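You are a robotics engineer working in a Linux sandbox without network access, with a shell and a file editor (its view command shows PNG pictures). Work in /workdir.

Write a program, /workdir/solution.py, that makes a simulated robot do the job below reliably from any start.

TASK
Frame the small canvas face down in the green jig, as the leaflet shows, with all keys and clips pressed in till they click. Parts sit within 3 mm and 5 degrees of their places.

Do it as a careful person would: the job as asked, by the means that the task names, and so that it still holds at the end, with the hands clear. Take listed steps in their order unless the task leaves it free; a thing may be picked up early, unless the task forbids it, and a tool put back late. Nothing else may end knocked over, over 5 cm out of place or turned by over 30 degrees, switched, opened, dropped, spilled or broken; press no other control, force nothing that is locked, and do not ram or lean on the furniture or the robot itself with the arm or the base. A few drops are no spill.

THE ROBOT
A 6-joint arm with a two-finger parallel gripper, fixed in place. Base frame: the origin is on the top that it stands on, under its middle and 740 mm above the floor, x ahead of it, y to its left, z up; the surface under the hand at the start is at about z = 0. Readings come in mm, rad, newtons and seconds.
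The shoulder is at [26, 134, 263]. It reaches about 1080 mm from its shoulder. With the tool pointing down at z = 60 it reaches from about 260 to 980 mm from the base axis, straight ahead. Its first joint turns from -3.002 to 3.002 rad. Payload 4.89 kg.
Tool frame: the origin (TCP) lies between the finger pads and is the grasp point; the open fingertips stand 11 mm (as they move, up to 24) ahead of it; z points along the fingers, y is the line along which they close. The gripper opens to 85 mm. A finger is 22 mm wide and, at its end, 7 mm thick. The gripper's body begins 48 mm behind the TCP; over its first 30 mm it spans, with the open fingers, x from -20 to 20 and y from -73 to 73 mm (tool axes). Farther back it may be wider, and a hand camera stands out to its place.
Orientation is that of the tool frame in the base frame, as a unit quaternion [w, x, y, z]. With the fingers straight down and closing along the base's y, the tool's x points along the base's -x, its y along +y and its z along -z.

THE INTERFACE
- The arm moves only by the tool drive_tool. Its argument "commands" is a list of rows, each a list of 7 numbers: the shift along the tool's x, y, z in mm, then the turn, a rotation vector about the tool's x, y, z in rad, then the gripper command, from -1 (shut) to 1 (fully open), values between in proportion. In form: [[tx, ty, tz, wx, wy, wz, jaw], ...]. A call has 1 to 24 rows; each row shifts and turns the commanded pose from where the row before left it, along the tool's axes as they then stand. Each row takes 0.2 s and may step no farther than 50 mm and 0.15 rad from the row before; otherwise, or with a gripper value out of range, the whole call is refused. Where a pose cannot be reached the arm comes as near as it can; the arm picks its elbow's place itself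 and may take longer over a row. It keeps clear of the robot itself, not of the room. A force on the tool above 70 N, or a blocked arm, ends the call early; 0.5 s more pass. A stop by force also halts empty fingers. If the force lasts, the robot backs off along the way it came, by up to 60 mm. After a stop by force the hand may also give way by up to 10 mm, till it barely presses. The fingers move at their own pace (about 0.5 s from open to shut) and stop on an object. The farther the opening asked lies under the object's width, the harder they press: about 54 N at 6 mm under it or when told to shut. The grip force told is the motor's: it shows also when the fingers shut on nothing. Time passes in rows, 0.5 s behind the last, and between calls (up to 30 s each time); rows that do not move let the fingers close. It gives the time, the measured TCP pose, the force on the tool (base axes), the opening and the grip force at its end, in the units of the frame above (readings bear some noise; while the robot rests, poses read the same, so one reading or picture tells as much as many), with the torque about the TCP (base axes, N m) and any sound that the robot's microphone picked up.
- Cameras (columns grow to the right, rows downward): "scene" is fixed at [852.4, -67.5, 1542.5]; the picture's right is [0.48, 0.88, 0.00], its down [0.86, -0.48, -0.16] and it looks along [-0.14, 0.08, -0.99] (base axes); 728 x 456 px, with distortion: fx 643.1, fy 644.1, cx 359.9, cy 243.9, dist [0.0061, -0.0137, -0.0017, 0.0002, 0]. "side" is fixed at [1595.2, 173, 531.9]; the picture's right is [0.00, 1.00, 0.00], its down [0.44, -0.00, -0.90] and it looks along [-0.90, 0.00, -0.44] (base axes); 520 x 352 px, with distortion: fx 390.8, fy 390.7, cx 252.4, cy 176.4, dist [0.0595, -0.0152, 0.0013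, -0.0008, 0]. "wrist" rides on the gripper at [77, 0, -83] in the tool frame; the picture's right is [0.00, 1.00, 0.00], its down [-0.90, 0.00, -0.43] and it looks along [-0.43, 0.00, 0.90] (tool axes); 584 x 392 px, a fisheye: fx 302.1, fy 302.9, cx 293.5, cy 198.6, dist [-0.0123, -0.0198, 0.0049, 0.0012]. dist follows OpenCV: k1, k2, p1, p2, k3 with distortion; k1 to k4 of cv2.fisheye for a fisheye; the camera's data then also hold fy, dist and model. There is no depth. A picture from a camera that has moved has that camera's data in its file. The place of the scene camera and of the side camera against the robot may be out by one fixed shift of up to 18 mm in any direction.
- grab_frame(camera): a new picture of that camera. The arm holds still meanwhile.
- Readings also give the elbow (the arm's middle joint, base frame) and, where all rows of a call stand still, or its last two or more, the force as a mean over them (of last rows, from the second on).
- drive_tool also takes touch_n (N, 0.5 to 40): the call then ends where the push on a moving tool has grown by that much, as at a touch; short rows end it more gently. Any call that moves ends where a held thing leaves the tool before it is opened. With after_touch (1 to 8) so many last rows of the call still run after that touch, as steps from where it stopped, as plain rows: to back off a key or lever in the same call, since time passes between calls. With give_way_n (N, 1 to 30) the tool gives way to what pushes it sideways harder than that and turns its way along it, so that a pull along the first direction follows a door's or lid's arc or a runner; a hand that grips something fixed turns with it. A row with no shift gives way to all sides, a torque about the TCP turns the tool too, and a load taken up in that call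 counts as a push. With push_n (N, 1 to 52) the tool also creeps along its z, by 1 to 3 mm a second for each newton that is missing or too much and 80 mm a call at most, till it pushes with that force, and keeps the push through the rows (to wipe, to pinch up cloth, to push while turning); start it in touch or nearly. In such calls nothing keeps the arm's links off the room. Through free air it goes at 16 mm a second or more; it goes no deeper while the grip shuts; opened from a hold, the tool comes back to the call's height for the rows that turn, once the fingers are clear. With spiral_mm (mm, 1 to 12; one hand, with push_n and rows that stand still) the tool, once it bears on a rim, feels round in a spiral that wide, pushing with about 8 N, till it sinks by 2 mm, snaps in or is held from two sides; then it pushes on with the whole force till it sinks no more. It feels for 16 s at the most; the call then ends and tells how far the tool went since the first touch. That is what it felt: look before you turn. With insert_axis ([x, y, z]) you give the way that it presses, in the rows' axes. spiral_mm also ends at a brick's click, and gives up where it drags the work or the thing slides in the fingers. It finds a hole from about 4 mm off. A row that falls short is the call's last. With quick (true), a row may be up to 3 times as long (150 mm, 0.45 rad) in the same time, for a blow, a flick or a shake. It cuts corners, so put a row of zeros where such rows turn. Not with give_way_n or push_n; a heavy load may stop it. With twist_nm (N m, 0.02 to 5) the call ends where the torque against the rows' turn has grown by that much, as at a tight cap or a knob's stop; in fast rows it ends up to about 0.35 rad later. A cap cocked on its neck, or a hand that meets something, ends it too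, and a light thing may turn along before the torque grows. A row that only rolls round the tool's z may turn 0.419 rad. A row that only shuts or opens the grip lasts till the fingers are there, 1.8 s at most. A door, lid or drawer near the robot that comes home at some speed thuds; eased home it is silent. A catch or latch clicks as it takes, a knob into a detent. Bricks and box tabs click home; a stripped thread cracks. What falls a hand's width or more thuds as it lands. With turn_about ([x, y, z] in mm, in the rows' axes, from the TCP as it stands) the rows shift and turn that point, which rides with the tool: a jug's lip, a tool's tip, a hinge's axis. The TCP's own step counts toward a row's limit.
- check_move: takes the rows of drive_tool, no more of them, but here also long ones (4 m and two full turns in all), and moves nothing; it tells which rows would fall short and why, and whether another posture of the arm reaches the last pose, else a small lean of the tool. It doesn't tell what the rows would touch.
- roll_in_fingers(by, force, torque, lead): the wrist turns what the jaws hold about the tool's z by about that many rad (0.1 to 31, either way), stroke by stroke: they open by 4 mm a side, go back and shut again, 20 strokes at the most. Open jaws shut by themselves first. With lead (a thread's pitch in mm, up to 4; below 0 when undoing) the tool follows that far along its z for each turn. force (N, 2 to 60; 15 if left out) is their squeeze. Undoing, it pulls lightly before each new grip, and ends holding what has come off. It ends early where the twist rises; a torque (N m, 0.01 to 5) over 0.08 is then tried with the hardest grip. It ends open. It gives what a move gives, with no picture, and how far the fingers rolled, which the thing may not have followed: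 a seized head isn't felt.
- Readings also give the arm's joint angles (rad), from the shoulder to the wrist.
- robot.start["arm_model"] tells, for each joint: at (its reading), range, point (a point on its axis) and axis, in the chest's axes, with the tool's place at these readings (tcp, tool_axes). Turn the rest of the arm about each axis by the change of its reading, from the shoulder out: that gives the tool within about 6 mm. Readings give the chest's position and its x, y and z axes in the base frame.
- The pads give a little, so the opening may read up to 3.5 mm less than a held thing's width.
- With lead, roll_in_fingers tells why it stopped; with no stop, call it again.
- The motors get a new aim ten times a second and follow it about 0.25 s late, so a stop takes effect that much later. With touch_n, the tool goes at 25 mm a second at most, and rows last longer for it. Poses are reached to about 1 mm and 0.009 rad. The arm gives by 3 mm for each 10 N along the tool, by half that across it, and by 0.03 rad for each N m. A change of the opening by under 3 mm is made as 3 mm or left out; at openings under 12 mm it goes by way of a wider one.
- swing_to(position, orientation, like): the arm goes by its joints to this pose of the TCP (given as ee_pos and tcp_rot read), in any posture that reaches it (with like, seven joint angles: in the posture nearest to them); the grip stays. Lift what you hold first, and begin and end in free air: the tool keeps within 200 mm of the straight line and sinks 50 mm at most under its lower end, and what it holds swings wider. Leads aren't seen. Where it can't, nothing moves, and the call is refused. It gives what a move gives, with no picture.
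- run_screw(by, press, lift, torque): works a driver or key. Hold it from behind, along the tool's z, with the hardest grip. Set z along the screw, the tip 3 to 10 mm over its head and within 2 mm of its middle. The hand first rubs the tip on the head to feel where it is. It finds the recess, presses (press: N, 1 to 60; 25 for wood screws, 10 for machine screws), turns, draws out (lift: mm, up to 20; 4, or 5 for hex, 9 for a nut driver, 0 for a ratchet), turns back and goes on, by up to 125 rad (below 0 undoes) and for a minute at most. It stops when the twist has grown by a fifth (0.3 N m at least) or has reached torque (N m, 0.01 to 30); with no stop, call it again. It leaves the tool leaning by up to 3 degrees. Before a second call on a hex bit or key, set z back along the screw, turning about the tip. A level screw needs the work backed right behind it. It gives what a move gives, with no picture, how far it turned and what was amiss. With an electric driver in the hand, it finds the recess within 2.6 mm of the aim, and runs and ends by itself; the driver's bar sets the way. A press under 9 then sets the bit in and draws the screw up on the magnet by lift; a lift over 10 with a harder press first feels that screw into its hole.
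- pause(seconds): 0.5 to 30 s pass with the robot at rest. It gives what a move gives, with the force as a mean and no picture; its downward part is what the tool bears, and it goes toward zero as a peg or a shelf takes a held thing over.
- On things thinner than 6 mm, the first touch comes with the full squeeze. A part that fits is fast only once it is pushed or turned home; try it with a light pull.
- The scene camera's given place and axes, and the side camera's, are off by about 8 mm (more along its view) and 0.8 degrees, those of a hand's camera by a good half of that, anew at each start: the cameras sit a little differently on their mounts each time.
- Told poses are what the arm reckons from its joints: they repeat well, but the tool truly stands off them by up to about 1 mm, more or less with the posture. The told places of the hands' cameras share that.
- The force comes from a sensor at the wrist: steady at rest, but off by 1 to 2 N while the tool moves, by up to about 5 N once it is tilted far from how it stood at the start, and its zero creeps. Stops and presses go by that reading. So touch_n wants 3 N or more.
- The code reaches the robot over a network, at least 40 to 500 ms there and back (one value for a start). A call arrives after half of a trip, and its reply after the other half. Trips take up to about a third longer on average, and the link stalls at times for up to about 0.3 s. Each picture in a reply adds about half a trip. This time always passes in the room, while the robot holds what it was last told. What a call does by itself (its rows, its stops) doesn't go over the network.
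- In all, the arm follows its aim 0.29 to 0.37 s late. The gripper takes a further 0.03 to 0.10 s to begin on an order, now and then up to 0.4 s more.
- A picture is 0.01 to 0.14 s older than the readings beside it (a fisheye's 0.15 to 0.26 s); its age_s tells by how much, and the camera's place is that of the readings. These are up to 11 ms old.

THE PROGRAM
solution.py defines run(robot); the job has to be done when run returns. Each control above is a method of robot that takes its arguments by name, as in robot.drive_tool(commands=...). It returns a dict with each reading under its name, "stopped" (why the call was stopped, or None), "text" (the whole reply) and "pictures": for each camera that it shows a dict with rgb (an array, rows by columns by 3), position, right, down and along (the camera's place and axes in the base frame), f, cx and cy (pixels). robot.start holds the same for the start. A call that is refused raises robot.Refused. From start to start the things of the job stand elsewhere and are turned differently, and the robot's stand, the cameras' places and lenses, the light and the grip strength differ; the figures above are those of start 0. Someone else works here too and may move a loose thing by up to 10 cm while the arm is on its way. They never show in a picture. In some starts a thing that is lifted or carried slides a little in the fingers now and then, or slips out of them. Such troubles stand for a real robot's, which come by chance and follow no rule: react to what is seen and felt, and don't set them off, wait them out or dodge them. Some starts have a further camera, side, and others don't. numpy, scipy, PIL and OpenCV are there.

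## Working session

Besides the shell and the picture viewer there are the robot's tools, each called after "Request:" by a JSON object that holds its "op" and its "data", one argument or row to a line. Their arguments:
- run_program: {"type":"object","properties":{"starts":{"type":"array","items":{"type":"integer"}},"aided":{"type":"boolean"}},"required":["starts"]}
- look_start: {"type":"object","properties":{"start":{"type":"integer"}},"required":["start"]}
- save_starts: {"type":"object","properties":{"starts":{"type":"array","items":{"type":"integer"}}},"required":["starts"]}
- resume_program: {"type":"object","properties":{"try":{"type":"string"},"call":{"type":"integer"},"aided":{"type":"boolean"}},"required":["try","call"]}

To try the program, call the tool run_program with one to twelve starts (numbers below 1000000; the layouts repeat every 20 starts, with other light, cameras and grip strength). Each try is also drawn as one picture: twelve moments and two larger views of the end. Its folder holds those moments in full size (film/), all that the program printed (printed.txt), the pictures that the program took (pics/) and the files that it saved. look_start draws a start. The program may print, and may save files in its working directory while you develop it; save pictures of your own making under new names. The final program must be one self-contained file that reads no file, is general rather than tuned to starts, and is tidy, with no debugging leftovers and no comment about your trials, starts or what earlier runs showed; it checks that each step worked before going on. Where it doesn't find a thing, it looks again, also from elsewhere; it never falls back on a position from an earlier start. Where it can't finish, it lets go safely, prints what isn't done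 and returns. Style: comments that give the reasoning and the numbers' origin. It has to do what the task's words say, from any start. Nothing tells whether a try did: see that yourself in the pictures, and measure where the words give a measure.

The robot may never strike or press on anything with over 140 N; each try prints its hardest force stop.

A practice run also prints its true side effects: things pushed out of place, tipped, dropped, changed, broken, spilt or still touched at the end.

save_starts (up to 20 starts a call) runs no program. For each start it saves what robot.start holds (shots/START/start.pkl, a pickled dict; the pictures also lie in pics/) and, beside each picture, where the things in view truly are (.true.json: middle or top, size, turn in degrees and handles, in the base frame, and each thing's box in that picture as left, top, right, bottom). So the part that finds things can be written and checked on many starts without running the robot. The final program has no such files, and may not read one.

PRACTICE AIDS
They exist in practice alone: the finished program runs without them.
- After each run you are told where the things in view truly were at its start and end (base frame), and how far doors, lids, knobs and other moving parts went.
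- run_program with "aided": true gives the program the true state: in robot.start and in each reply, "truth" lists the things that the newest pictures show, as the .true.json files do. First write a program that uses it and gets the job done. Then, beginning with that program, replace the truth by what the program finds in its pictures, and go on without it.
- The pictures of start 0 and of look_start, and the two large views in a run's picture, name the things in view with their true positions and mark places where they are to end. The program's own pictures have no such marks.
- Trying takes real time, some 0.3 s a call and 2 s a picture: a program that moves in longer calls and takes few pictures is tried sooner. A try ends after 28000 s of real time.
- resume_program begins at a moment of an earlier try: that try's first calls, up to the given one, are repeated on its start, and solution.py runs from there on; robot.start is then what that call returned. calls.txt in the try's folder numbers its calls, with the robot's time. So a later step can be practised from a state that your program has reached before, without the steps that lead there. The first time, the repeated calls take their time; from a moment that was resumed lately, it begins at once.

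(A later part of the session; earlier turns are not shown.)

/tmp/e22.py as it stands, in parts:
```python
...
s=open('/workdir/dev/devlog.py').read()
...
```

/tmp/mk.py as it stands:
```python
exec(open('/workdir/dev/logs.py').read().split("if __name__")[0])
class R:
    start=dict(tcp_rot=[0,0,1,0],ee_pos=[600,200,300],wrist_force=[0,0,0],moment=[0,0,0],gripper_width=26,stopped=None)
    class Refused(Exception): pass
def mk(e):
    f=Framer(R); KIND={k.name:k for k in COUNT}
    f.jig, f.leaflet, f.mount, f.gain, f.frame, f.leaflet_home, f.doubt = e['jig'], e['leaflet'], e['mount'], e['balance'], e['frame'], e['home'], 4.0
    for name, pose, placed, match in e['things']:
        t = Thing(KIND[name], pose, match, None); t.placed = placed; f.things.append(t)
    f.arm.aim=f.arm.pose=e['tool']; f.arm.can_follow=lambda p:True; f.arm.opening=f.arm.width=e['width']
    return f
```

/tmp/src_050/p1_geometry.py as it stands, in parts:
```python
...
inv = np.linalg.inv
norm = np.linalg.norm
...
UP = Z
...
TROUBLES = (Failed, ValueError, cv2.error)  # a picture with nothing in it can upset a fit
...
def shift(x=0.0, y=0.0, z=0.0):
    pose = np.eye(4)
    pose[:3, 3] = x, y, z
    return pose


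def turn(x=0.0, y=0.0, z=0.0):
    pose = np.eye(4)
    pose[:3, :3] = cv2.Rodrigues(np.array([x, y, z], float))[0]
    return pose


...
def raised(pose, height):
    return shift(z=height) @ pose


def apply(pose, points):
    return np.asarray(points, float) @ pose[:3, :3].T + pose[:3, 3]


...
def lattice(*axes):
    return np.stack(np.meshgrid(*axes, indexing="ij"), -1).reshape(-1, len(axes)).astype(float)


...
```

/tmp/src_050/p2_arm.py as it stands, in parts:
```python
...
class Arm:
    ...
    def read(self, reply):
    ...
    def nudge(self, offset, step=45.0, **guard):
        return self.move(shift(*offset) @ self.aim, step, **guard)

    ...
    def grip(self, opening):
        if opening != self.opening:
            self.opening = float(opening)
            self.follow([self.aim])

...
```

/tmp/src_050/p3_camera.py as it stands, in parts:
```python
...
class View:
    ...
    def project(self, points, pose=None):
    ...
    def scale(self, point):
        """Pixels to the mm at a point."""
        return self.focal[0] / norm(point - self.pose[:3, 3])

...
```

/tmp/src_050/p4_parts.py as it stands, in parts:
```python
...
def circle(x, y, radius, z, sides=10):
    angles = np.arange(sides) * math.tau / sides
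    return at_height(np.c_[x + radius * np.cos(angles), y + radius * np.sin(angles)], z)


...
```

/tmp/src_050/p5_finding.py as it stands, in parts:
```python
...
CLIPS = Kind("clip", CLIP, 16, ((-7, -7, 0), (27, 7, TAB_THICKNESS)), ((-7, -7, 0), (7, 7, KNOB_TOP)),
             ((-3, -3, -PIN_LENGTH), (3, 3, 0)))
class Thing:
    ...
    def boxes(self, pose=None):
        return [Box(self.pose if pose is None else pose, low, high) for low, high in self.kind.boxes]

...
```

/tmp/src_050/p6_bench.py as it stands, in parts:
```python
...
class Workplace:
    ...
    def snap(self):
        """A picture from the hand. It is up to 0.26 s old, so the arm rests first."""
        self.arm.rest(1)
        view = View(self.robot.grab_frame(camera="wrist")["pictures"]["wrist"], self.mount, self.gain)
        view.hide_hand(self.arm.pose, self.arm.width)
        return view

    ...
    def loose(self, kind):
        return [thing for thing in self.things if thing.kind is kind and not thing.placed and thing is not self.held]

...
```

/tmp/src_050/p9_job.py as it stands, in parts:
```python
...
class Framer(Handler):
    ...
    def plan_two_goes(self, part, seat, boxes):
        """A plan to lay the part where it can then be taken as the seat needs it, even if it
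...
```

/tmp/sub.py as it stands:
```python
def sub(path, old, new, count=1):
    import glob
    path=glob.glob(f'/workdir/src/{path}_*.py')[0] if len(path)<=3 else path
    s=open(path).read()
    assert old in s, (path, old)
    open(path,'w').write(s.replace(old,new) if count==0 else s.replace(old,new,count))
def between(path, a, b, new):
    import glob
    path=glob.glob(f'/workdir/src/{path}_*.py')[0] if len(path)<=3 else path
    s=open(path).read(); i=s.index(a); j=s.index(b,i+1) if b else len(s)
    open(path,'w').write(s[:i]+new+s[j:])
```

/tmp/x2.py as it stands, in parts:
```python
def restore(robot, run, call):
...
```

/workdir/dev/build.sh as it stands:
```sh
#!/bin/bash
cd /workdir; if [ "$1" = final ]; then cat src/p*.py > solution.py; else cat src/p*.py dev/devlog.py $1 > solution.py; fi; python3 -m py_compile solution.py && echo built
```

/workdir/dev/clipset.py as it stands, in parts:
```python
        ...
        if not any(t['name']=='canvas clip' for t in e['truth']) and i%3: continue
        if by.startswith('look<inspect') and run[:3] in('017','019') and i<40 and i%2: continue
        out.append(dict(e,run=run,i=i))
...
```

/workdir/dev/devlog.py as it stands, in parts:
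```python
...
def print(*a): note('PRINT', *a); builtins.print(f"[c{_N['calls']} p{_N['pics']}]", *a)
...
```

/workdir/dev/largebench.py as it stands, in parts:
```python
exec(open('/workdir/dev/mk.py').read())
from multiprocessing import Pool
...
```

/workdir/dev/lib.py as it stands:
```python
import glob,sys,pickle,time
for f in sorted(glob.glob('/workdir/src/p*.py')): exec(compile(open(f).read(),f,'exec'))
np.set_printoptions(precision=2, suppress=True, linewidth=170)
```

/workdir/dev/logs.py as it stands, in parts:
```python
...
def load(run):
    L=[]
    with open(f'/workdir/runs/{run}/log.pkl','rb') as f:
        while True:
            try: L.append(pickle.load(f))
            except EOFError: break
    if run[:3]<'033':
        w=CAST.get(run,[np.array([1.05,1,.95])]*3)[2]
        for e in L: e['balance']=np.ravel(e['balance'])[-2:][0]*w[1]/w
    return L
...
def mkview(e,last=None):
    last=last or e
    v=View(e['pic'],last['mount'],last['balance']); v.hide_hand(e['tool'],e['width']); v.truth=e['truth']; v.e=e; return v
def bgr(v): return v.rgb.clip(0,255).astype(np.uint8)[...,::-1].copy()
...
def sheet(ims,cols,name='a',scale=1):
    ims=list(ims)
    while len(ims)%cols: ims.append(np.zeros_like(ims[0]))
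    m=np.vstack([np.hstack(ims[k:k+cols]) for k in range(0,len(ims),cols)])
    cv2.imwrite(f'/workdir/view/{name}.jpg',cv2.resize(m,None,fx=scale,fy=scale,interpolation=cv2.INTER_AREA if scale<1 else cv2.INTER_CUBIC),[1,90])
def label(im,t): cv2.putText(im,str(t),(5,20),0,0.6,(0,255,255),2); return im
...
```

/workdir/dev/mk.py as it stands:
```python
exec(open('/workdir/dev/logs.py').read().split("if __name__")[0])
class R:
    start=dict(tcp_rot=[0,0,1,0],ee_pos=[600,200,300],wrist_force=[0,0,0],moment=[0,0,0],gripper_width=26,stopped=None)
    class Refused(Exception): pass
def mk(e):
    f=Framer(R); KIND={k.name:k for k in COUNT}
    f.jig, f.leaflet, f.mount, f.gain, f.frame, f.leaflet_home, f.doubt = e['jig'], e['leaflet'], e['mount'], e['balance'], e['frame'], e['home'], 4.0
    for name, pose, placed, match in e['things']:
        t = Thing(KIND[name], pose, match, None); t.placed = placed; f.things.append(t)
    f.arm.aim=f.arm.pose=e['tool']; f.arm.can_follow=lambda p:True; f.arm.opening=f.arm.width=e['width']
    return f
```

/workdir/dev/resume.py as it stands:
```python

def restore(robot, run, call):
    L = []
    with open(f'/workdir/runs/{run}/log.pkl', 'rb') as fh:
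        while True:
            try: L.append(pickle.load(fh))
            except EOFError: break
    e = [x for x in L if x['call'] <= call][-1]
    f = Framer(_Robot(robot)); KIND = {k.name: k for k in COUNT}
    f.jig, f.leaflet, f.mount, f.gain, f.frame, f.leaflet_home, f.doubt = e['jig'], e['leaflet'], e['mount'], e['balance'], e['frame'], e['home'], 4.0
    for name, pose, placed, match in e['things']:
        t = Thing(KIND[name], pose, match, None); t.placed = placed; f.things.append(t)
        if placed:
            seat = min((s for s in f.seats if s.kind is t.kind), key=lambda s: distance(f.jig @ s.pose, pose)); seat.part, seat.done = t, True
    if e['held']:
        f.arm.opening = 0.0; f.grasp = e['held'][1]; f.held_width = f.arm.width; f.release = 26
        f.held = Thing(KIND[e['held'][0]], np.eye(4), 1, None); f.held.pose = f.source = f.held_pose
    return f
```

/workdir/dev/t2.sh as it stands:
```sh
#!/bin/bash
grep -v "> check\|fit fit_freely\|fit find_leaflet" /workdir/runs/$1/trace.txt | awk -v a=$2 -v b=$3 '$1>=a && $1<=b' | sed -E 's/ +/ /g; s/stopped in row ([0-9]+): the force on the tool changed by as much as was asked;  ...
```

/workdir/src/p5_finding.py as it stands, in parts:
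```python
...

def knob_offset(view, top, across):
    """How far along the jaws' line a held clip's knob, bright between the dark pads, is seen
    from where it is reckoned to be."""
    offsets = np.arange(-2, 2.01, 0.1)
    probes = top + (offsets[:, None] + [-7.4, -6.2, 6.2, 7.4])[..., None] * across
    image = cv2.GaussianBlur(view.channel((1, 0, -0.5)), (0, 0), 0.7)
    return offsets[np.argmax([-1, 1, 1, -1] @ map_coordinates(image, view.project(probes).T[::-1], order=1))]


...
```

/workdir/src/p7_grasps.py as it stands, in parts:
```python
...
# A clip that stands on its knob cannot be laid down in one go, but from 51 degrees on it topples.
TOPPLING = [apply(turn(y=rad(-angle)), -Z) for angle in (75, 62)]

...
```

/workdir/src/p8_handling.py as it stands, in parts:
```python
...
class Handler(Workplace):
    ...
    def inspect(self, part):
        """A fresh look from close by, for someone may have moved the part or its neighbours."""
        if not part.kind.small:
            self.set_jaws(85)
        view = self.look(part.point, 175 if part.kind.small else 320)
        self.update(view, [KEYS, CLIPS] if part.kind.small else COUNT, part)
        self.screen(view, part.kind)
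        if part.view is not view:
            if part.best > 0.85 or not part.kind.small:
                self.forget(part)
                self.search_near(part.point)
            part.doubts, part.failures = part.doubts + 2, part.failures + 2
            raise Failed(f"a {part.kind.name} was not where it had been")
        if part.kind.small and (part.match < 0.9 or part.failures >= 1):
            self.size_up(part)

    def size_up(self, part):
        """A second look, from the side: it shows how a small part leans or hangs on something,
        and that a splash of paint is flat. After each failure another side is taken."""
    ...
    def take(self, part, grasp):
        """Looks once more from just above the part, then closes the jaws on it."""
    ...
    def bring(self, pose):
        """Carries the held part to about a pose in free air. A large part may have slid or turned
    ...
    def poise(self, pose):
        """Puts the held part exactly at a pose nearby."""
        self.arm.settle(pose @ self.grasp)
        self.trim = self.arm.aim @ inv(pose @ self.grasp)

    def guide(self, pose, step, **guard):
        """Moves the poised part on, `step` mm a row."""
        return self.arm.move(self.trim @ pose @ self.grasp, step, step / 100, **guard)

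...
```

```bash
cd /workdir; bash dev/t2.sh 051_start82 0 40 170; sed -n 1,40p runs/051_start82/calls.txt | cut -c1-100 | tail -22; ls runs/051_start82/film runs/051_start82/pics | head -30; cat src/p2* | sed -n 1,140p
```

```text
4 p1 PRINT [ 0.97 -0. -0.26] Grasp(tool=array([[ 0.97, 0. , -0.26, 9.04],
4 p1 take <clip [237. 136. 11.] m0.97 f0> <g o26 w0.74>
9 p2 fit take 0.81 [-0.1 -1.2 0. -0. -0. 0.2]
9 p2 fit take 0.85 [ 0.2 0.7 0. 0. 0. -0.5]
9 p2 close_on <clip [237. 136. 11.] m0.97 f0> <g o26 w0.74>
18 p2 = [246. 139.5 12. ]/-158.6 F [ 0.2 -0.62 1.31] M [ 0.06 0.14 -0.01] w 14.0
18 p2 set_down [298.6 96.7 9.9]/66.2
29 p2 PRINT held [ 0.97 -0. -0.25] [704.93 358.52 17.91]
33 p3 PRINT seen [ 0. 0. -1.] [700.51 366.98 11. ] 0.9504134606569958
19 31.2 s drive_tool
20 31.4 s grab_frame
21 31.9 s check_move
22 34.6 s drive_tool
23 35.7 s drive_tool
24 36.0 s grab_frame
25 36.5 s check_move
26 38.4 s drive_tool
27 39.5 s drive_tool
28 39.7 s grab_frame
29 40.2 s check_move
30 43.7 s drive_tool
31 47.3 s drive_tool
32 48.4 s drive_tool
33 48.6 s grab_frame
34 49.0 s check_move
35 52.7 s drive_tool
36 56.2 s drive_tool
37 57.3 s drive_tool
38 57.5 s grab_frame
39 58.2 s check_move
40 62.1 s drive_tool
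runs/051_start82/film:
00_0s.png
01_49s.png
02_86s.png
03_149s.png
04_216s.png
05_344s.png
06_474s.png
07_687s.png
08_807s.png
09_995s.png
10_1165s.png
11_1424s.png

runs/051_start82/pics:
910_wrist.json
910_wrist.png
914_wrist.json
914_wrist.png
919_wrist.json
919_wrist.png
943_wrist.json
943_wrist.png
# ----------------------------------------------------------------------------------------
# The arm: where its links go for a tool pose, and driving it
# ----------------------------------------------------------------------------------------

# Link lengths and joint ranges as robot.start["arm_model"] tells them; the ranges are
# taken in by about 0.1 rad, the elbow's by more, as a stretched arm follows badly, and the
# first joint's ends where the shoulder would meet the robot's mast.
SHOULDER = np.array([60.0, 0.0, 263.0])
UPPER_ARM, FOREARM, SIDE_OFFSET, WRIST_LINK, TOOL_LENGTH = 425.0, 392.0, 134.0, 100.0, 242.0
JOINT_LOW = np.array([-1.85, -1.55, 0.22, -1.05, 0.25, -2.85])
JOINT_HIGH = np.array([2.85, 1.85, 2.73, 4.65, 2.89, 2.85])
SHOULDER_OFFSET, SHOULDER_RADIUS, LINK_MARGIN = 138.0, 80.0, 3.0
WRIST_BALLS = 13  # the last so many of the links' balls
BASE_PLATE = Box(np.eye(4), (-152, -217, 74), (152, 150, 100))  # it overhangs the bench
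HAND_CAMERA = np.array([77.0, 0.0, -83.0])
FINGERS_DOWN = turn(y=math.pi)
GIVE = 0.3  # mm a newton, along the tool


def finger_reach(opening):
    """How far the fingertips stand ahead of the TCP; the linkage swings them on an arc."""
    return float(np.interp(opening, [20, 30, 40, 55, 70, 85], [24, 23.3, 22.4, 20.1, 16.3, 11]))


def hand_pose(point, yaw, lean=0.0):
    """Fingers down with the camera looking along yaw; lean tips the fingers that way."""
    return level(point, yaw) @ FINGERS_DOWN @ turn(y=-lean)


def posture(poses):
    """Joint angles (NaN out of reach), and balls [centre, radius] that fill the links."""
    x, y, z, tcp = (poses[:, :3, k] for k in range(4))
    wrist = tcp - TOOL_LENGTH * z
    to = wrist - SHOULDER
    with np.errstate(invalid="ignore"):
        swing = np.arctan2(to[:, 1], to[:, 0]) - np.arcsin(SIDE_OFFSET / norm(to[:, :2], axis=1))
        ahead = np.stack([np.cos(swing), np.sin(swing), 0 * swing], 1)
        left = np.cross(UP, ahead)
        link = np.cross(z, left)
        link /= norm(link, axis=1, keepdims=True)
        knuckle = wrist - WRIST_LINK * link
        r, h = np.sum((knuckle - SHOULDER) * ahead, 1), knuckle[:, 2] - SHOULDER[2]
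        bend = np.arccos((r * r + h * h - UPPER_ARM ** 2 - FOREARM ** 2) / (2 * UPPER_ARM * FOREARM))
        lift = np.arctan2(r, h) - np.arctan2(FOREARM * np.sin(bend), UPPER_ARM + FOREARM * np.cos(bend))
        joints = np.stack([swing, lift, bend, lift + bend + np.arctan2(link[:, 2], np.sum(link * ahead, 1)),
                           np.arccos(np.sum(z * left, 1)),
                           np.arctan2(np.sum(y * link, 1), -np.sum(x * link, 1))], 1)
    upper = UPPER_ARM * (ahead * np.sin(lift)[:, None] + UP * np.cos(lift)[:, None])
    root, elbow = SHOULDER + SHOULDER_OFFSET * left, SHOULDER + upper
    # Housings and tubes as measured on the arm: ends, radius, number of balls.
    tubes = [(root - 80 * left, root - 40 * left, 62, 2), (root, root + upper, SHOULDER_RADIUS, 15),
             (elbow, elbow + 100 * left, 65, 3), (elbow, knuckle - 127 * left, 60, 10),
             (knuckle - 140 * left, knuckle, 50, 5), (knuckle, wrist + 10 * link, 50, 4),
             (wrist - 20 * z, tcp - 150 * z, 44, 4)]
    centres = np.concatenate([a[:, None] + np.linspace(0, 1, n)[:, None] * (b - a)[:, None]
                              for a, b, _, n in tubes], 1)
    return joints, centres, np.concatenate([[radius] * n for _, _, radius, n in tubes])


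def tool_poses(joints):
    """The reverse of posture."""
    swing, lift, bend, pitch, side, roll = joints.T[..., None]
    ahead = np.cos(swing) * X + np.sin(swing) * Y
    left = np.cross(UP, ahead)
    link = ahead * np.cos(pitch - lift - bend) + UP * np.sin(pitch - lift - bend)
    z = np.cos(side) * left + np.sin(side) * np.cross(left, link)
    x = -np.cos(roll) * link - np.sin(roll) * np.cross(z, link)
    tcp = SHOULDER + SIDE_OFFSET * left + WRIST_LINK * link + TOOL_LENGTH * z
    for length, angle in ((UPPER_ARM, lift), (FOREARM, lift + bend)):
        tcp = tcp + length * (ahead * np.sin(angle) + UP * np.cos(angle))
    poses = np.tile(np.eye(4), (len(joints), 1, 1))
    poses[:, :3] = np.stack([x, np.cross(z, x), z, tcp], -1)
    return poses


def glide(a, b, hanging, step, angle):
    """Rows from a to b by the joints, which sends the wrist round the way that its range
    allows. The lowest of the `hanging` points (tool frame) goes from height to height evenly."""
    ends = posture(np.array([a, b]))[0]
    heights = [apply(pose, hanging)[:, 2].min() for pose in (a, b)]

    def poses(t):
        way = tool_poses(ends[0] + t[:, None] * (ends[1] - ends[0]))
        way[:, 2, 3] = np.interp(t, [0, 1], heights) - (way[:, 2, :3] @ hanging.T).min(1)
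        return way

    t = np.linspace(0, 1, 41)
    steps = inv(poses(t[:-1])) @ poses(t[1:])
    turns = Rotation.from_matrix(steps[:, :3, :3]).magnitude()
    rows = np.r_[0, np.cumsum(np.maximum(norm(steps[:, :3, 3], axis=1) / step, turns / angle) + 1e-6)]
    return poses(np.interp(np.linspace(0, rows[-1], math.ceil(rows[-1]) + 1)[1:], rows, t))


def in_range(joints):
    """Swung to the left, the elbow may not go back: the robot's mast stands there."""
    at_mast = (joints[:, 0] > 0.42) & (joints[:, 1] < np.interp(joints[:, 0], [0.9, 1.5], [-0.22, -0.08]))
    return np.all((joints > JOINT_LOW) & (joints < JOINT_HIGH), 1) & ~at_mast


def clear_of_itself(links, centres, radii):
    """check_move wants wrist and hand, given as balls, 95 mm off the upper arm's axis and
    30 mm off the base plate."""
    root, along = links[:, 2, None], (links[:, 16] - links[:, 2])[:, None] / UPPER_ARM
    to = centres - root
    off = norm(to - along * np.sum(to * along, -1, keepdims=True).clip(0, UPPER_ARM), axis=-1)
    return np.all((off - radii > 95) & (BASE_PLATE.gap(centres) - radii > 30), 1)


def finger_points(opening):
    """Points on both fingers: 22 mm wide, 7 thick at the end and 13 from 5 mm behind it."""
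    tip = finger_reach(opening)
    section = [(0, 0), (7, 0), (13, 6), (0, 10), (13, 16), (0, 24), (14, 28), (0, 37), (18, 40)]
    return np.array([(x, side * (opening / 2 + out), tip - back) for side in (-1, 1)
                     for x in (-11, -4, 4, 11) for out, back in section])


def hand_balls(opening):
    """Fingers, collar, linkage, body and camera as balls [centre, radius] in the tool frame."""
    knuckle = 38 + 0.2 * opening
    balls = [(0, side * y, z, r) for side in (-1, 1) for y, z, r in
             ((opening / 2 + 12, finger_reach(opening) - 50, 15), (knuckle, -55, 20), (knuckle - 5, -80, 20))]
    balls += [(0, 0, -65, 24), (0, 0, -100, 38), (0, 0, -130, 40), (-36, 0, -130, 18),
              (45, 0, -110, 25), (82, 0, -98, 30)]
    points = np.vstack([finger_points(opening), circle(0, 0, 54, -82, 16), circle(0, 0, 54, -115, 16)])
    return np.vstack([np.c_[points, np.zeros(len(points))], balls])


class Arm:
    """Drives the tool through absolute poses. Rows are steps from the last commanded pose,
    so that pose is kept track of in `aim`."""

    def __init__(self, robot):
        self.robot = robot
        self.clicks = self.pops = 0
        self.read(robot.start)
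        self.aim = self.pose
        self.opening = min(self.width, 85.0)

    def read(self, reply):
        w, x, y, z = reply["tcp_rot"]
```

```bash
cd /workdir; cat dev/resume.py > /tmp/x2.py; cat >> /tmp/x2.py <<'EOF'
def run(robot):
    f = restore(robot, '050_start82', 847)
    seat = next(s for s in f.seats if not s.done)
    part = min(f.loose(CLIPS), key=lambda t: norm(apply(inv(f.jig), t.point) - [237, 136, 11]))
    f.things = [t for t in f.things if t.placed or t.kind is not CLIPS or t is part]
    def show(tag):
        v = f.snap(); print(tag, f.arm.force, f.arm.width, [(t['centre'], t['yaw'], t['tilt']) for t in v.truth if t['name'] == 'canvas clip' and norm(t['centre'] - f.arm.pose[:3, 3]) < 80])
    try:
        f.inspect(part)
        plan = f.plan_two_goes(part, seat, f.boxes(part))
        print(plan.goal[2, :3], plan.grasp.tool[:3, 2:].T)
        f.take(part, plan.grasp); show('taken'); goal = plan.goal
        f.bring(raised(goal, 14)); f.poise(raised(goal, 14)); show('over')
        f.guide(raised(goal, -1), 2.5, touch_n=4); show('down'); print(apply(f.held_pose, CLIPS.middle))
        f.arm.grip(f.release); show('open'); f.held = None
        f.arm.nudge(22 * UP, 8); show('up')
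    except TROUBLES as trouble:
        print("giving up:", trouble)
EOF
dev/build.sh /tmp/x2.py
```

```text
built
```

Request:
{"op": "resume_program", "data": {
  "try": "050_start82",
  "call": 847,
  "aided": true
}}

```text
start 82: the program ran to its end; ended at 1421 s after 33 calls; force stops 0; side effects: none; picture: runs/052_start82/film.png
truly, at the start (base frame, mm): long frame moulding middle [396.0, -88.0, 12.0], turned 139.0 degrees; short frame moulding middle [273.0, -205.0, 12.0], turned -44.0 degrees; long frame moulding middle [306.0, -115.0, 12.0], turned -42.0 degrees; short frame moulding middle [252.0, -322.0, 12.0], turned -46.0 degrees; small canvas middle [864.0, 338.0, 9.0], turned 139.0 degrees; dovetail key middle [703.0, 279.0, 8.0], turned -150.0 degrees; canvas clip middle [523.0, 416.0, 7.0], turned -67.0 degrees; dovetail key middle [857.0, 163.0, 8.0], turned -45.0 degrees; canvas clip middle [546.0, 543.0, 7.0], turned 34.0 degrees; dovetail key middle [458.0, 228.0, 8.0], turned 167.0 degrees; canvas clip middle [772.0, 594.0, 7.0], turned 73.0 degrees; dovetail key middle [558.0, 455.0, 8.0], turned -53.0 degrees; canvas clip middle [596.0, 342.0, 7.0], turned 177.0 degrees; clip holder middle [693.0, 453.0, 8.0], turned 45.0 degrees; leaflet middle [279.0, 229.0, 133.0], turned 54.0 degrees
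truly, at the end (base frame, mm): long frame moulding middle [488.0, 149.0, 24.0], turned -135.0 degrees; short frame moulding middle [466.0, -21.0, 24.0], turned -45.0 degrees; long frame moulding middle [636.0, 0.0, 24.0], turned 45.0 degrees; short frame moulding middle [657.0, 170.0, 24.0], turned 135.0 degrees; small canvas middle [562.0, 74.0, 27.0], turned 45.0 degrees; dovetail key middle [736.0, 95.0, 28.0], turned -135.0 degrees; canvas clip middle [494.0, 143.0, 37.0], turned -135.0 degrees; dovetail key middle [583.0, 249.0, 28.0], turned -45.0 degrees; canvas clip middle [630.0, 6.0, 37.0], turned 45.0 degrees; dovetail key middle [540.0, -100.0, 28.0], turned 135.0 degrees; canvas clip middle [772.0, 594.0, 7.0], turned 73.0 degrees; canvas clip middle [705.0, 362.0, 8.0], turned 24.0 degrees; clip holder middle [693.0, 453.0, 8.0], turned 45.0 degrees; leaflet middle [324.0, 320.0, 133.0], turned 39.0 degrees
[c4 p1] [ 0.97 -0.   -0.26] [[ -0.26   0.     0.97]
 [  9.04   0.   -14.96]]
[c17 p3] taken [-0.04 -0.67  1.15] 14.0 [([635.0, 338.0, 11.0], 156.0, 180)]
[c24 p4] over [ 1.   -0.5   0.94] 14.0 [([704.0, 359.0, 34.0], 21.0, 105)]
[c27 p5] down [ 1.55 -0.42  1.29] 14.0 [([704.0, 359.0, 18.0], 21.0, 105)]
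[c27 p5] [704.39 358.27  17.87]
[c30 p6] open [ 1.29 -0.55  0.8 ] 26.4 [([705.0, 362.0, 8.0], 24.0, 154)]
[c33 p7] up [ 0.88 -0.47 -0.24] 26.4 [([705.0, 362.0, 8.0], 24.0, 154)]
```

```bash
cd /workdir; cat > /tmp/v1.py <<'EOF'
exec(open('/workdir/dev/logs.py').read().split("if __name__")[0])
L=load('052_start82')
sheet([label(bgr(mkview(L[i]))[120:330,170:420].copy(),i) for i in range(2,7)],5,scale=1.3)
EOF
python3 /tmp/v1.py
```

```text
(no output)
```

View /workdir/view/a.jpg

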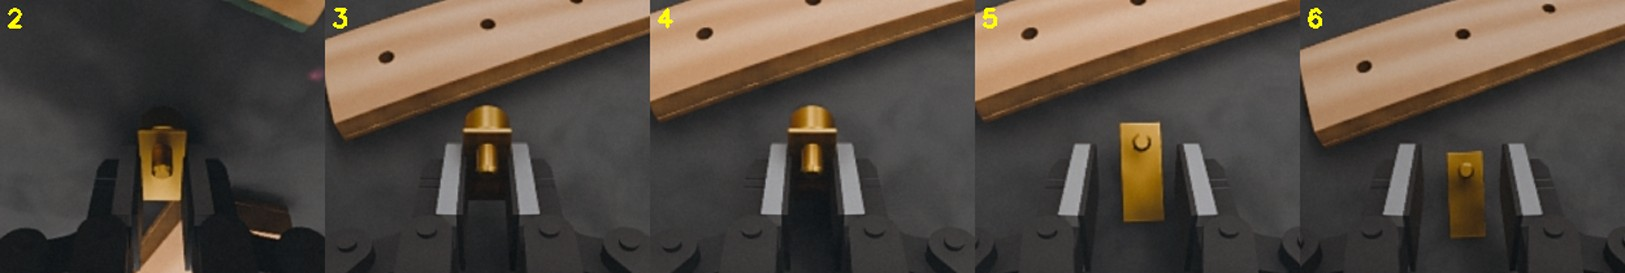

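```bash
cd /workdir; cat > /tmp/u1.py <<'EOF'
exec(open('/workdir/dev/mk.py').read())
import glob
ims=[]
def pin_shows(view, pose):
    """How much fine contrast there is where the pin of an upturned clip would stand."""
    grey = np.log(view.rgb[..., 1] + 20)
    rough = np.abs(cv2.GaussianBlur(grey, (0, 0), 0.7) - cv2.GaussianBlur(grey, (0, 0), 1.6))
    spots = lattice(np.arange(-3, 3.1), np.arange(-3, 3.1), [-2])
    return map_coordinates(rough, view.project(apply(pose, spots)).T[::-1], order=1).mean()
FLIP=shift(20)@turn(z=math.pi)
for run in sorted(glob.glob('runs/0[345]*')):
    run=run[5:]
    if not os.path.exists(f'runs/{run}/log.pkl') or run[:3]<'033': continue
    L=load(run)
    for i,e in enumerate(L):
        if not e['by'].startswith('take'): continue
        for name,pose,placed,match in e['things']:
            if name=='clip' and not placed and pose[2,2]<-0.85 and norm((pose[:3,3]-e['tool'][:3,3])[:2])<50:
                j=max([k for k in range(i) if L[k]['by'].startswith('look<inspect')],default=None)
                for k in ([j] if j is not None else [])+[i]:
                    v=mkview(L[k]); c=v.project(apply(pose,CLIPS.middle)).round().astype(int); r=int(26*v.scale(pose[:3,3]))
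                    im=cv2.copyMakeBorder(bgr(v),150,150,150,150,0); a,b=pin_shows(v,pose),pin_shows(v,pose@FLIP)
                    p=v.project(pose[:3,3]).round().astype(int)+150; cv2.circle(im,tuple(int(x) for x in p),0,(255,0,0),1)
                    im=cv2.resize(im[c[1]+150-r:c[1]+150+r,c[0]+150-r:c[0]+150+r],(180,180),interpolation=cv2.INTER_CUBIC)
                    cv2.putText(im,f"{run[:3]}/{run[9:]} {k}",(2,14),0,0.45,(0,255,255),1); cv2.putText(im,f"{100*a:.1f} {100*b:.1f}",(2,174),0,0.5,(0,255,255),1); ims.append(im)
print(len(ims)); sheet(ims[:48],8)
EOF
export OMP_NUM_THREADS=1; python3 /tmp/u1.py
```

```text
224
```

View /workdir/view/a.jpg

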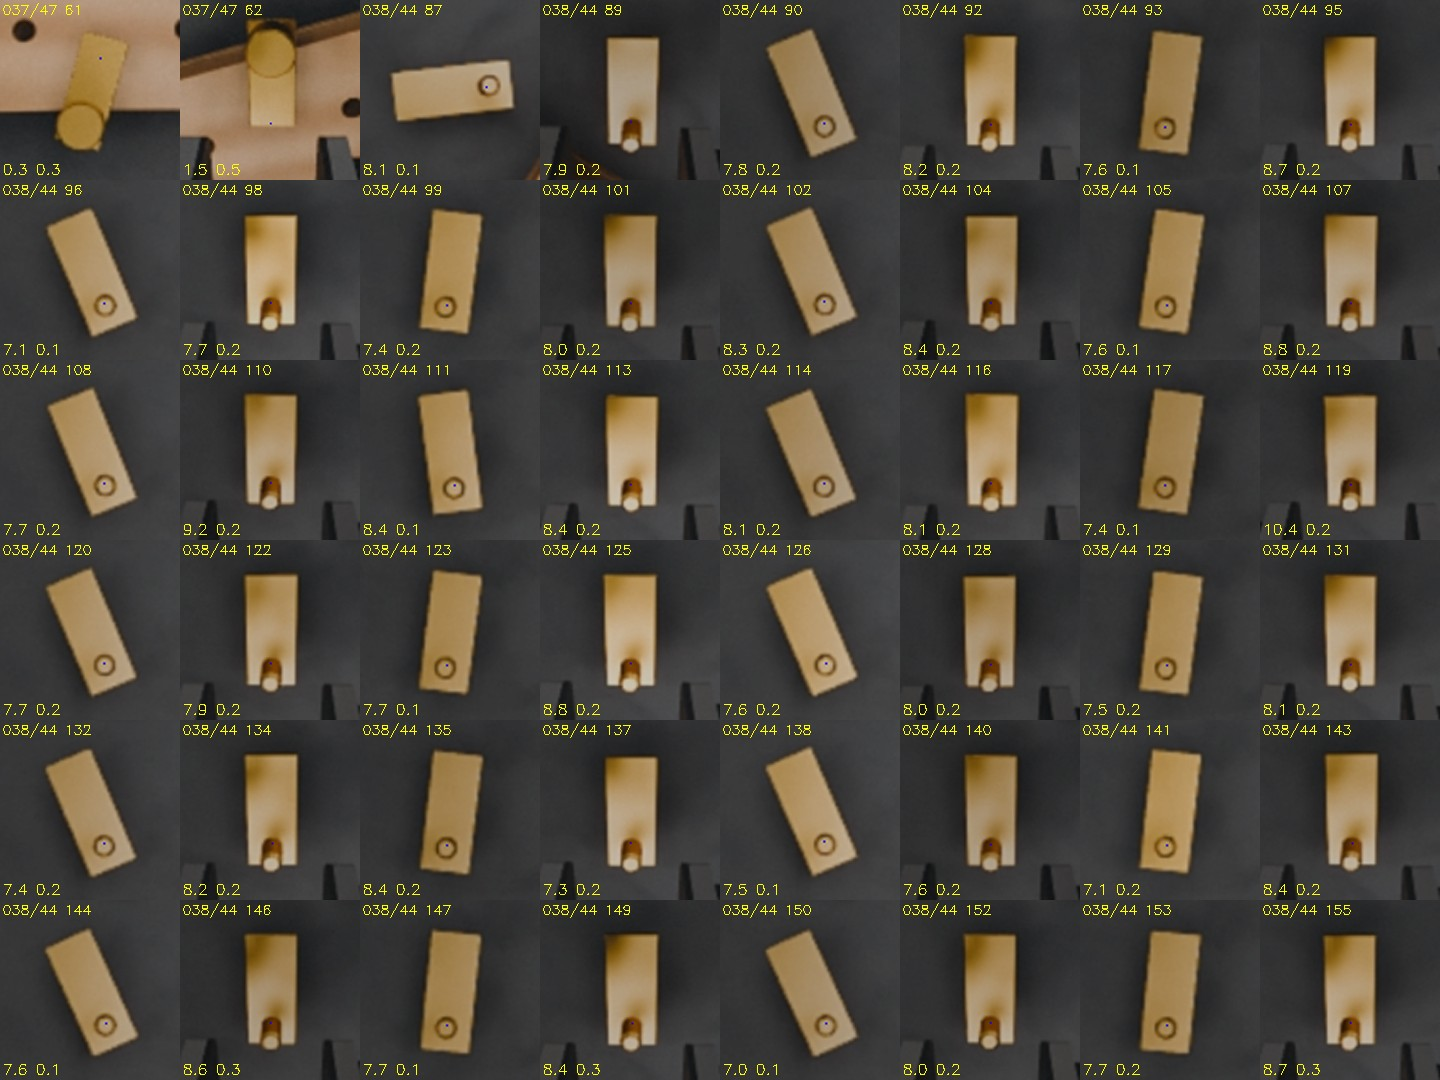

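```bash
cd /workdir; sed -i 's/^print(len(ims)).*//; s/cv2.putText(im,f"{run\[:3\]}.*/run.endswith("start44") and run[:3]=="038" or print(run,k,f"{100*a:.1f} {100*b:.1f}",end=" | ")/' /tmp/u1.py; export OMP_NUM_THREADS=1; python3 /tmp/u1.py
```

```text
037_start47 61 0.3 0.3 | 037_start47 62 1.5 0.5 | 039_start44 2 8.1 0.2 | 039_start44 3 8.7 0.1 | 048_start65 80 7.9 0.3 | 048_start65 81 8.8 0.4 | 049_start63 3 4.9 0.4 | 049_start63 4 4.2 0.4 | 049_start63 5 6.8 0.2 | 049_start63 6 7.2 0.3 | 050_start74 76 5.4 0.2 | 050_start74 77 8.1 0.4 | 050_start74 79 5.7 0.3 | 050_start74 80 7.9 0.5 | 050_start82 84 0.2 7.5 | 050_start82 85 0.2 5.4 | 050_start82 86 0.2 9.3 | 050_start82 87 0.7 4.7 | 050_start82 88 8.7 0.2 | 050_start82 89 11.8 0.3 | 051_start82 0 0.2 7.9 | 051_start82 1 1.5 9.8 | 052_start82 0 0.2 8.1 | 052_start82 1 1.8 8.8 | 
```

```bash
cd /workdir; cat > /tmp/e4.py <<'EOF'
exec(open('/tmp/sub.py').read())
sub('p7','for angle in (75, 62)]','for angle in (85, 62)]')
sub('p5','''def knob_offset(view, top, across):''','''def pin_end(view, pose):
    """From above, a clip that stands on its knob has the same outline either way round. But the
    end with the pin has ten times the fine contrast of the bare one."""
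    grey = np.log(view.rgb[..., 1] + 20)
    fine = np.abs(cv2.GaussianBlur(grey, (0, 0), 0.7) - cv2.GaussianBlur(grey, (0, 0), 1.6))
    spots = lattice(range(-3, 4), range(-3, 4), [-2])
    return max(pose, pose @ shift(20) @ turn(z=math.pi),
               key=lambda pose: map_coordinates(fine, view.project(apply(pose, spots)).T[::-1], order=1).mean())


def knob_offset(view, top, across):''')
sub('p8','''            self.size_up(part)
''','''            self.size_up(part)
        if part.kind is CLIPS and part.pose[2, 2] < -0.9:
            part.pose = pin_end(view, part.pose)
''')
EOF
python3 /tmp/e4.py; dev/build.sh /tmp/x2.py
```

```text
built
```

Request:
{"op": "resume_program", "data": {
  "try": "050_start82",
  "call": 847,
  "aided": true
}}

```text
start 82: the program ran to its end; ended at 1421 s after 37 calls; force stops 0; side effects: none; picture: runs/053_start82/film.png
truly, at the start (base frame, mm): long frame moulding middle [396.0, -88.0, 12.0], turned 139.0 degrees; short frame moulding middle [273.0, -205.0, 12.0], turned -44.0 degrees; long frame moulding middle [306.0, -115.0, 12.0], turned -42.0 degrees; short frame moulding middle [252.0, -322.0, 12.0], turned -46.0 degrees; small canvas middle [864.0, 338.0, 9.0], turned 139.0 degrees; dovetail key middle [703.0, 279.0, 8.0], turned -150.0 degrees; canvas clip middle [523.0, 416.0, 7.0], turned -67.0 degrees; dovetail key middle [857.0, 163.0, 8.0], turned -45.0 degrees; canvas clip middle [546.0, 543.0, 7.0], turned 34.0 degrees; dovetail key middle [458.0, 228.0, 8.0], turned 167.0 degrees; canvas clip middle [772.0, 594.0, 7.0], turned 73.0 degrees; dovetail key middle [558.0, 455.0, 8.0], turned -53.0 degrees; canvas clip middle [596.0, 342.0, 7.0], turned 177.0 degrees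; clip holder middle [693.0, 453.0, 8.0], turned 45.0 degrees; leaflet middle [279.0, 229.0, 133.0], turned 54.0 degrees
truly, at the end (base frame, mm): long frame moulding middle [488.0, 149.0, 24.0], turned -135.0 degrees; short frame moulding middle [466.0, -21.0, 24.0], turned -45.0 degrees; long frame moulding middle [636.0, 0.0, 24.0], turned 45.0 degrees; short frame moulding middle [657.0, 170.0, 24.0], turned 135.0 degrees; small canvas middle [562.0, 74.0, 27.0], turned 45.0 degrees; dovetail key middle [736.0, 95.0, 28.0], turned -135.0 degrees; canvas clip middle [494.0, 143.0, 37.0], turned -135.0 degrees; dovetail key middle [583.0, 249.0, 28.0], turned -45.0 degrees; canvas clip middle [630.0, 6.0, 37.0], turned 45.0 degrees; dovetail key middle [540.0, -100.0, 28.0], turned 135.0 degrees; canvas clip middle [772.0, 594.0, 7.0], turned 73.0 degrees; canvas clip middle [714.0, 259.0, 16.0], turned -143.0 degrees; clip holder middle [693.0, 453.0, 8.0], turned 45.0 degrees; leaflet middle [324.0, 320.0, 133.0], turned 39.0 degrees
[c4 p1] [ 0.88  0.   -0.47] [[  0.     0.     1.  ]
 [  5.     0.   -13.05]]
[c19 p3] taken [0.15 0.42 0.92] 14.0 [([634.0, 339.0, 11.0], 156.0, 180)]
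[c28 p4] over [ 0.94 -0.04  0.93] 14.0 [([703.0, 274.0, 34.0], -144.0, 118)]
[c31 p5] down [0.6  0.07 4.03] 14.0 [([704.0, 273.0, 20.0], -144.0, 118)]
[c31 p5] [704.41 273.1   19.4 ]
[c34 p6] open [ 1.27 -0.25  1.02] 25.6 [([714.0, 259.0, 16.0], -143.0, 66)]
[c37 p7] up [1.2  0.02 0.29] 25.6 [([714.0, 259.0, 16.0], -143.0, 66)]
```

```bash
cd /workdir; cat src/p1*; sed -n 140,240p src/p2*
```

```text
"""Frames the small canvas face down in the green jig.

The order is the leaflet's: long mouldings, short mouldings, four dovetail keys, the canvas,
four clips. Keys and clips are pressed till they click.

Everything is found with the hand camera, which is first calibrated on the jig's blocks. Each
part is looked at again just before it is taken, and checked by sight, feel or sound once it is
in. Holds and ways are planned against boxes round all that stands on the bench; where the
leaflet keeps the arm from a part it is slid aside, and slid back at the end. A step that fails
raises Failed, the hand is made free, and the step begins anew with a fresh look.

Units are mm, rad and newtons; poses are in the robot's base frame unless a comment says otherwise.
"""

import math
from collections import namedtuple
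from functools import lru_cache

import cv2
import numpy as np
from scipy.ndimage import map_coordinates
from scipy.spatial.transform import Rotation

rad = math.radians
inv = np.linalg.inv
norm = np.linalg.norm
X, Y, Z = np.eye(3)
UP = Z


class Failed(Exception):
    """A step did not work; the part is looked for anew and the step is tried again."""


TROUBLES = (Failed, ValueError, cv2.error)  # a picture with nothing in it can upset a fit


# ----------------------------------------------------------------------------------------
# Poses: 4 x 4 matrices, in mm and rad
# ----------------------------------------------------------------------------------------

def shift(x=0.0, y=0.0, z=0.0):
    pose = np.eye(4)
    pose[:3, 3] = x, y, z
    return pose


def turn(x=0.0, y=0.0, z=0.0):
    pose = np.eye(4)
    pose[:3, :3] = cv2.Rodrigues(np.array([x, y, z], float))[0]
    return pose


def level(point, yaw):
    return shift(*point) @ turn(z=yaw)


def moved(pose, point):
    """The same attitude at another point."""
    return shift(*(point - pose[:3, 3])) @ pose


def raised(pose, height):
    return shift(z=height) @ pose


def apply(pose, points):
    return np.asarray(points, float) @ pose[:3, :3].T + pose[:3, 3]


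def yaw_of(pose):
    return math.atan2(pose[1, 0], pose[0, 0])


def turn_between(a, b):
    """Rotation vector, in base axes, that takes attitude a to attitude b."""
    return Rotation.from_matrix(b[:3, :3] @ a[:3, :3].T).as_rotvec()


def righted(pose, up):
    """The nearest attitude in which this direction of the pose's own axes points up."""
    attitude = np.eye(4)
    attitude[:3, :3] = Rotation.align_vectors([UP], [pose[:3, :3] @ up])[0].as_matrix() @ pose[:3, :3]
    return attitude


def distance(a, b):
    return norm(a[:3, 3] - b[:3, 3])


def lattice(*axes):
    return np.stack(np.meshgrid(*axes, indexing="ij"), -1).reshape(-1, len(axes)).astype(float)


def line(a, b, step=45.0, angle=0.13):
    """Poses after a, up to b; the defaults keep under the drive's 50 mm and 0.15 rad a row."""
    twist = turn_between(a, b)
    count = max(1, math.ceil(distance(a, b) / step), math.ceil(norm(twist) / angle))
    return np.array([moved(turn(*t * twist) @ a, a[:3, 3] + t * (b[:3, 3] - a[:3, 3]))
                     for t in np.arange(1, count + 1) / count])


class Box:
    """Something the hand must keep clear of."""

    def __init__(self, pose, low, high, margin=0.0):
        self.pose = pose @ shift(*np.add(low, high) / 2)
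        self.half = np.subtract(high, low) / 2
        self.margin = margin
        self.extent = np.abs(self.pose[:3, :3]) @ self.half + margin  # along the base axes

    def gap(self, points):
        """Signed distance of points from the box."""
        d = np.abs((points - self.pose[:3, 3]) @ self.pose[:3, :3]) - self.half
        outside = np.maximum(d, 0)
        return np.sqrt(np.einsum("...i,...i", outside, outside)) + np.minimum(d.max(-1), 0) - self.margin

    def points(self, spacing):
        axes = [np.linspace(-h, h, 1 + math.ceil(2 * h / spacing)) for h in self.half]
        return apply(self.pose, lattice(*axes))


        w, x, y, z = reply["tcp_rot"]
        self.pose = shift(*reply["ee_pos"])
        self.pose[:3, :3] = Rotation.from_quat([x, y, z, w]).as_matrix()
        self.force = np.array(reply.get("mean force", reply["wrist_force"]), float)
        self.moment = np.array(reply["moment"], float)
        self.width = reply["gripper_width"]
        self.clicks += any(word in str(reply.get("heard")) for word in ("snap", "click"))
        self.pops += "pop" in str(reply.get("heard"))
        self.stopped = reply["stopped"] or ""

    def rows(self, poses):
        steps = inv(np.concatenate([self.aim[None], poses[:-1]])) @ poses
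        turns = Rotation.from_matrix(steps[:, :3, :3]).as_rotvec()
        return np.c_[steps[:, :3, 3], turns, np.full(len(poses), self.opening / 42.5 - 1)].tolist()

    def drive(self, poses, **guard):
        try:
            self.read(self.robot.drive_tool(commands=self.rows(np.asarray(poses)), **guard))
        except self.robot.Refused as refusal:
            raise Failed(f"a move was refused: {refusal}") from None

    def follow(self, poses, **guard):
        """Drives through the poses. True if a touch that was asked for ended the move."""
        for chunk in np.array_split(np.asarray(poses), math.ceil(len(poses) / 24)):
            self.drive(chunk, **guard)
            self.aim = chunk[-1]
            if "as much as was asked" in self.stopped:
                # A touch leaves the attitude as it was commanded on the way.
                nearest = chunk[norm(chunk[:, :3, 3] - self.pose[:3, 3], axis=1).argmin()]
                self.aim = moved(nearest, self.pose[:3, 3])
                return True
            # Beyond the arm's give, a miss means that a row fell short.
            short = (distance(self.aim, self.pose) > 8 + GIVE * norm(self.force)
                     or norm(turn_between(self.aim, self.pose)) > 0.06)
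            if self.stopped or short:
                self.aim = self.pose
                raise Failed(self.stopped.split(".")[0] or "the arm fell short")
        return False

    def move(self, pose, step=45.0, angle=0.13, **guard):
        return self.follow(line(self.aim, pose, step, angle), **guard)

    def nudge(self, offset, step=45.0, **guard):
        return self.move(shift(*offset) @ self.aim, step, **guard)

    def rest(self, rows=2):
        self.follow([self.aim] * rows)

    def rezero(self):
        """In free air the readings show where the commanded pose is, to the joints' play."""
        if distance(self.aim, self.pose) > 1.2:
            self.aim = moved(self.aim, self.pose[:3, 3])
        if norm(turn_between(self.aim, self.pose)) > 0.01:
            self.aim = moved(self.pose, self.aim[:3, 3])

    def settle(self, pose, tolerance=0.3, step=10.0):
        """Closes the loop on the readings: a single move only gets within about 1 mm."""
        for gain in (1.0, 0.8, 0.8, 0.8, 0.8):
            miss, twist = pose[:3, 3] - self.pose[:3, 3], turn_between(self.pose, pose)
            if norm(miss) < tolerance and norm(twist) < 0.005:
                return
            self.move(moved(turn(*gain * twist) @ self.aim, self.aim[:3, 3] + gain * miss), step, 0.06)

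    def grip(self, opening):
        if opening != self.opening:
            self.opening = float(opening)
            self.follow([self.aim])

    def push(self, force, spiral=None):
        """Presses straight down with a force; with a spiral it feels round for a hole first."""
        feel = {"spiral_mm": spiral} if spiral else {}
        self.drive([self.aim] * 3, push_n=force, insert_axis=(-self.aim[2, :3]).tolist(), **feel)
        # After a plain push the command lies deeper than the tool by the arm's give.
        deeper = moved(self.aim, self.pose[:3, 3] - GIVE * self.force[2] * UP)
        self.aim = self.pose if self.stopped or spiral else deeper

    def lift_off(self, height):
        """Straight up from a push. A stretched arm gives half as much again as is told, so only
        the readings in free air show where the command has come to."""
        self.drive(line(self.aim, raised(self.aim, height + 1.5 * GIVE * max(self.force[2], 0)), 8.0))
        self.aim = self.pose

    def can_follow(self, poses):
        """Asks the robot whether its own body is in the way."""
        few = np.asarray(poses)[np.unique(np.linspace(0, len(poses) - 1, 24).round().astype(int))]
        try:
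            return "short" not in self.robot.check_move(commands=self.rows(few))["text"]
        except self.robot.Refused:
            return False
```

```bash
cd /workdir; dev/build.sh; awk 'length>120{print FILENAME": "FNR}' src/*; rm -rf /tmp/src_054; cp -r src /tmp/src_054
```

```text
built
```

Request:
{"op": "look_start", "data": {
  "start": 71
}}

```text
time_s: 0.0
ee_pos: [577.6, 355.9, 352.8]
tcp_rot: [-0.001, 0.0, 1.0, 0.0]
wrist_force: [0.0, 0.0, 0.0]
moment: [0.0, 0.0, 0.0]
gripper_width: 85.2
gripper_force: 0.1
joint angles: [0.387, 0.309, 0.0, 1.45, 1.758, 1.571, 0.386]
elbow: [176.9, 54.9, 668.0]
chest position: [0.1, 0.0, 262.9]
chest axes: [[1.0, 0.0, 0.0], [0.0, 1.0, 0.0], [0.0, 0.0, 1.0]]
pictures: runs/054_start71/pics/000_scene.png, runs/054_start71/pics/000_wrist.png, runs/054_start71/pics/000_side.png
```

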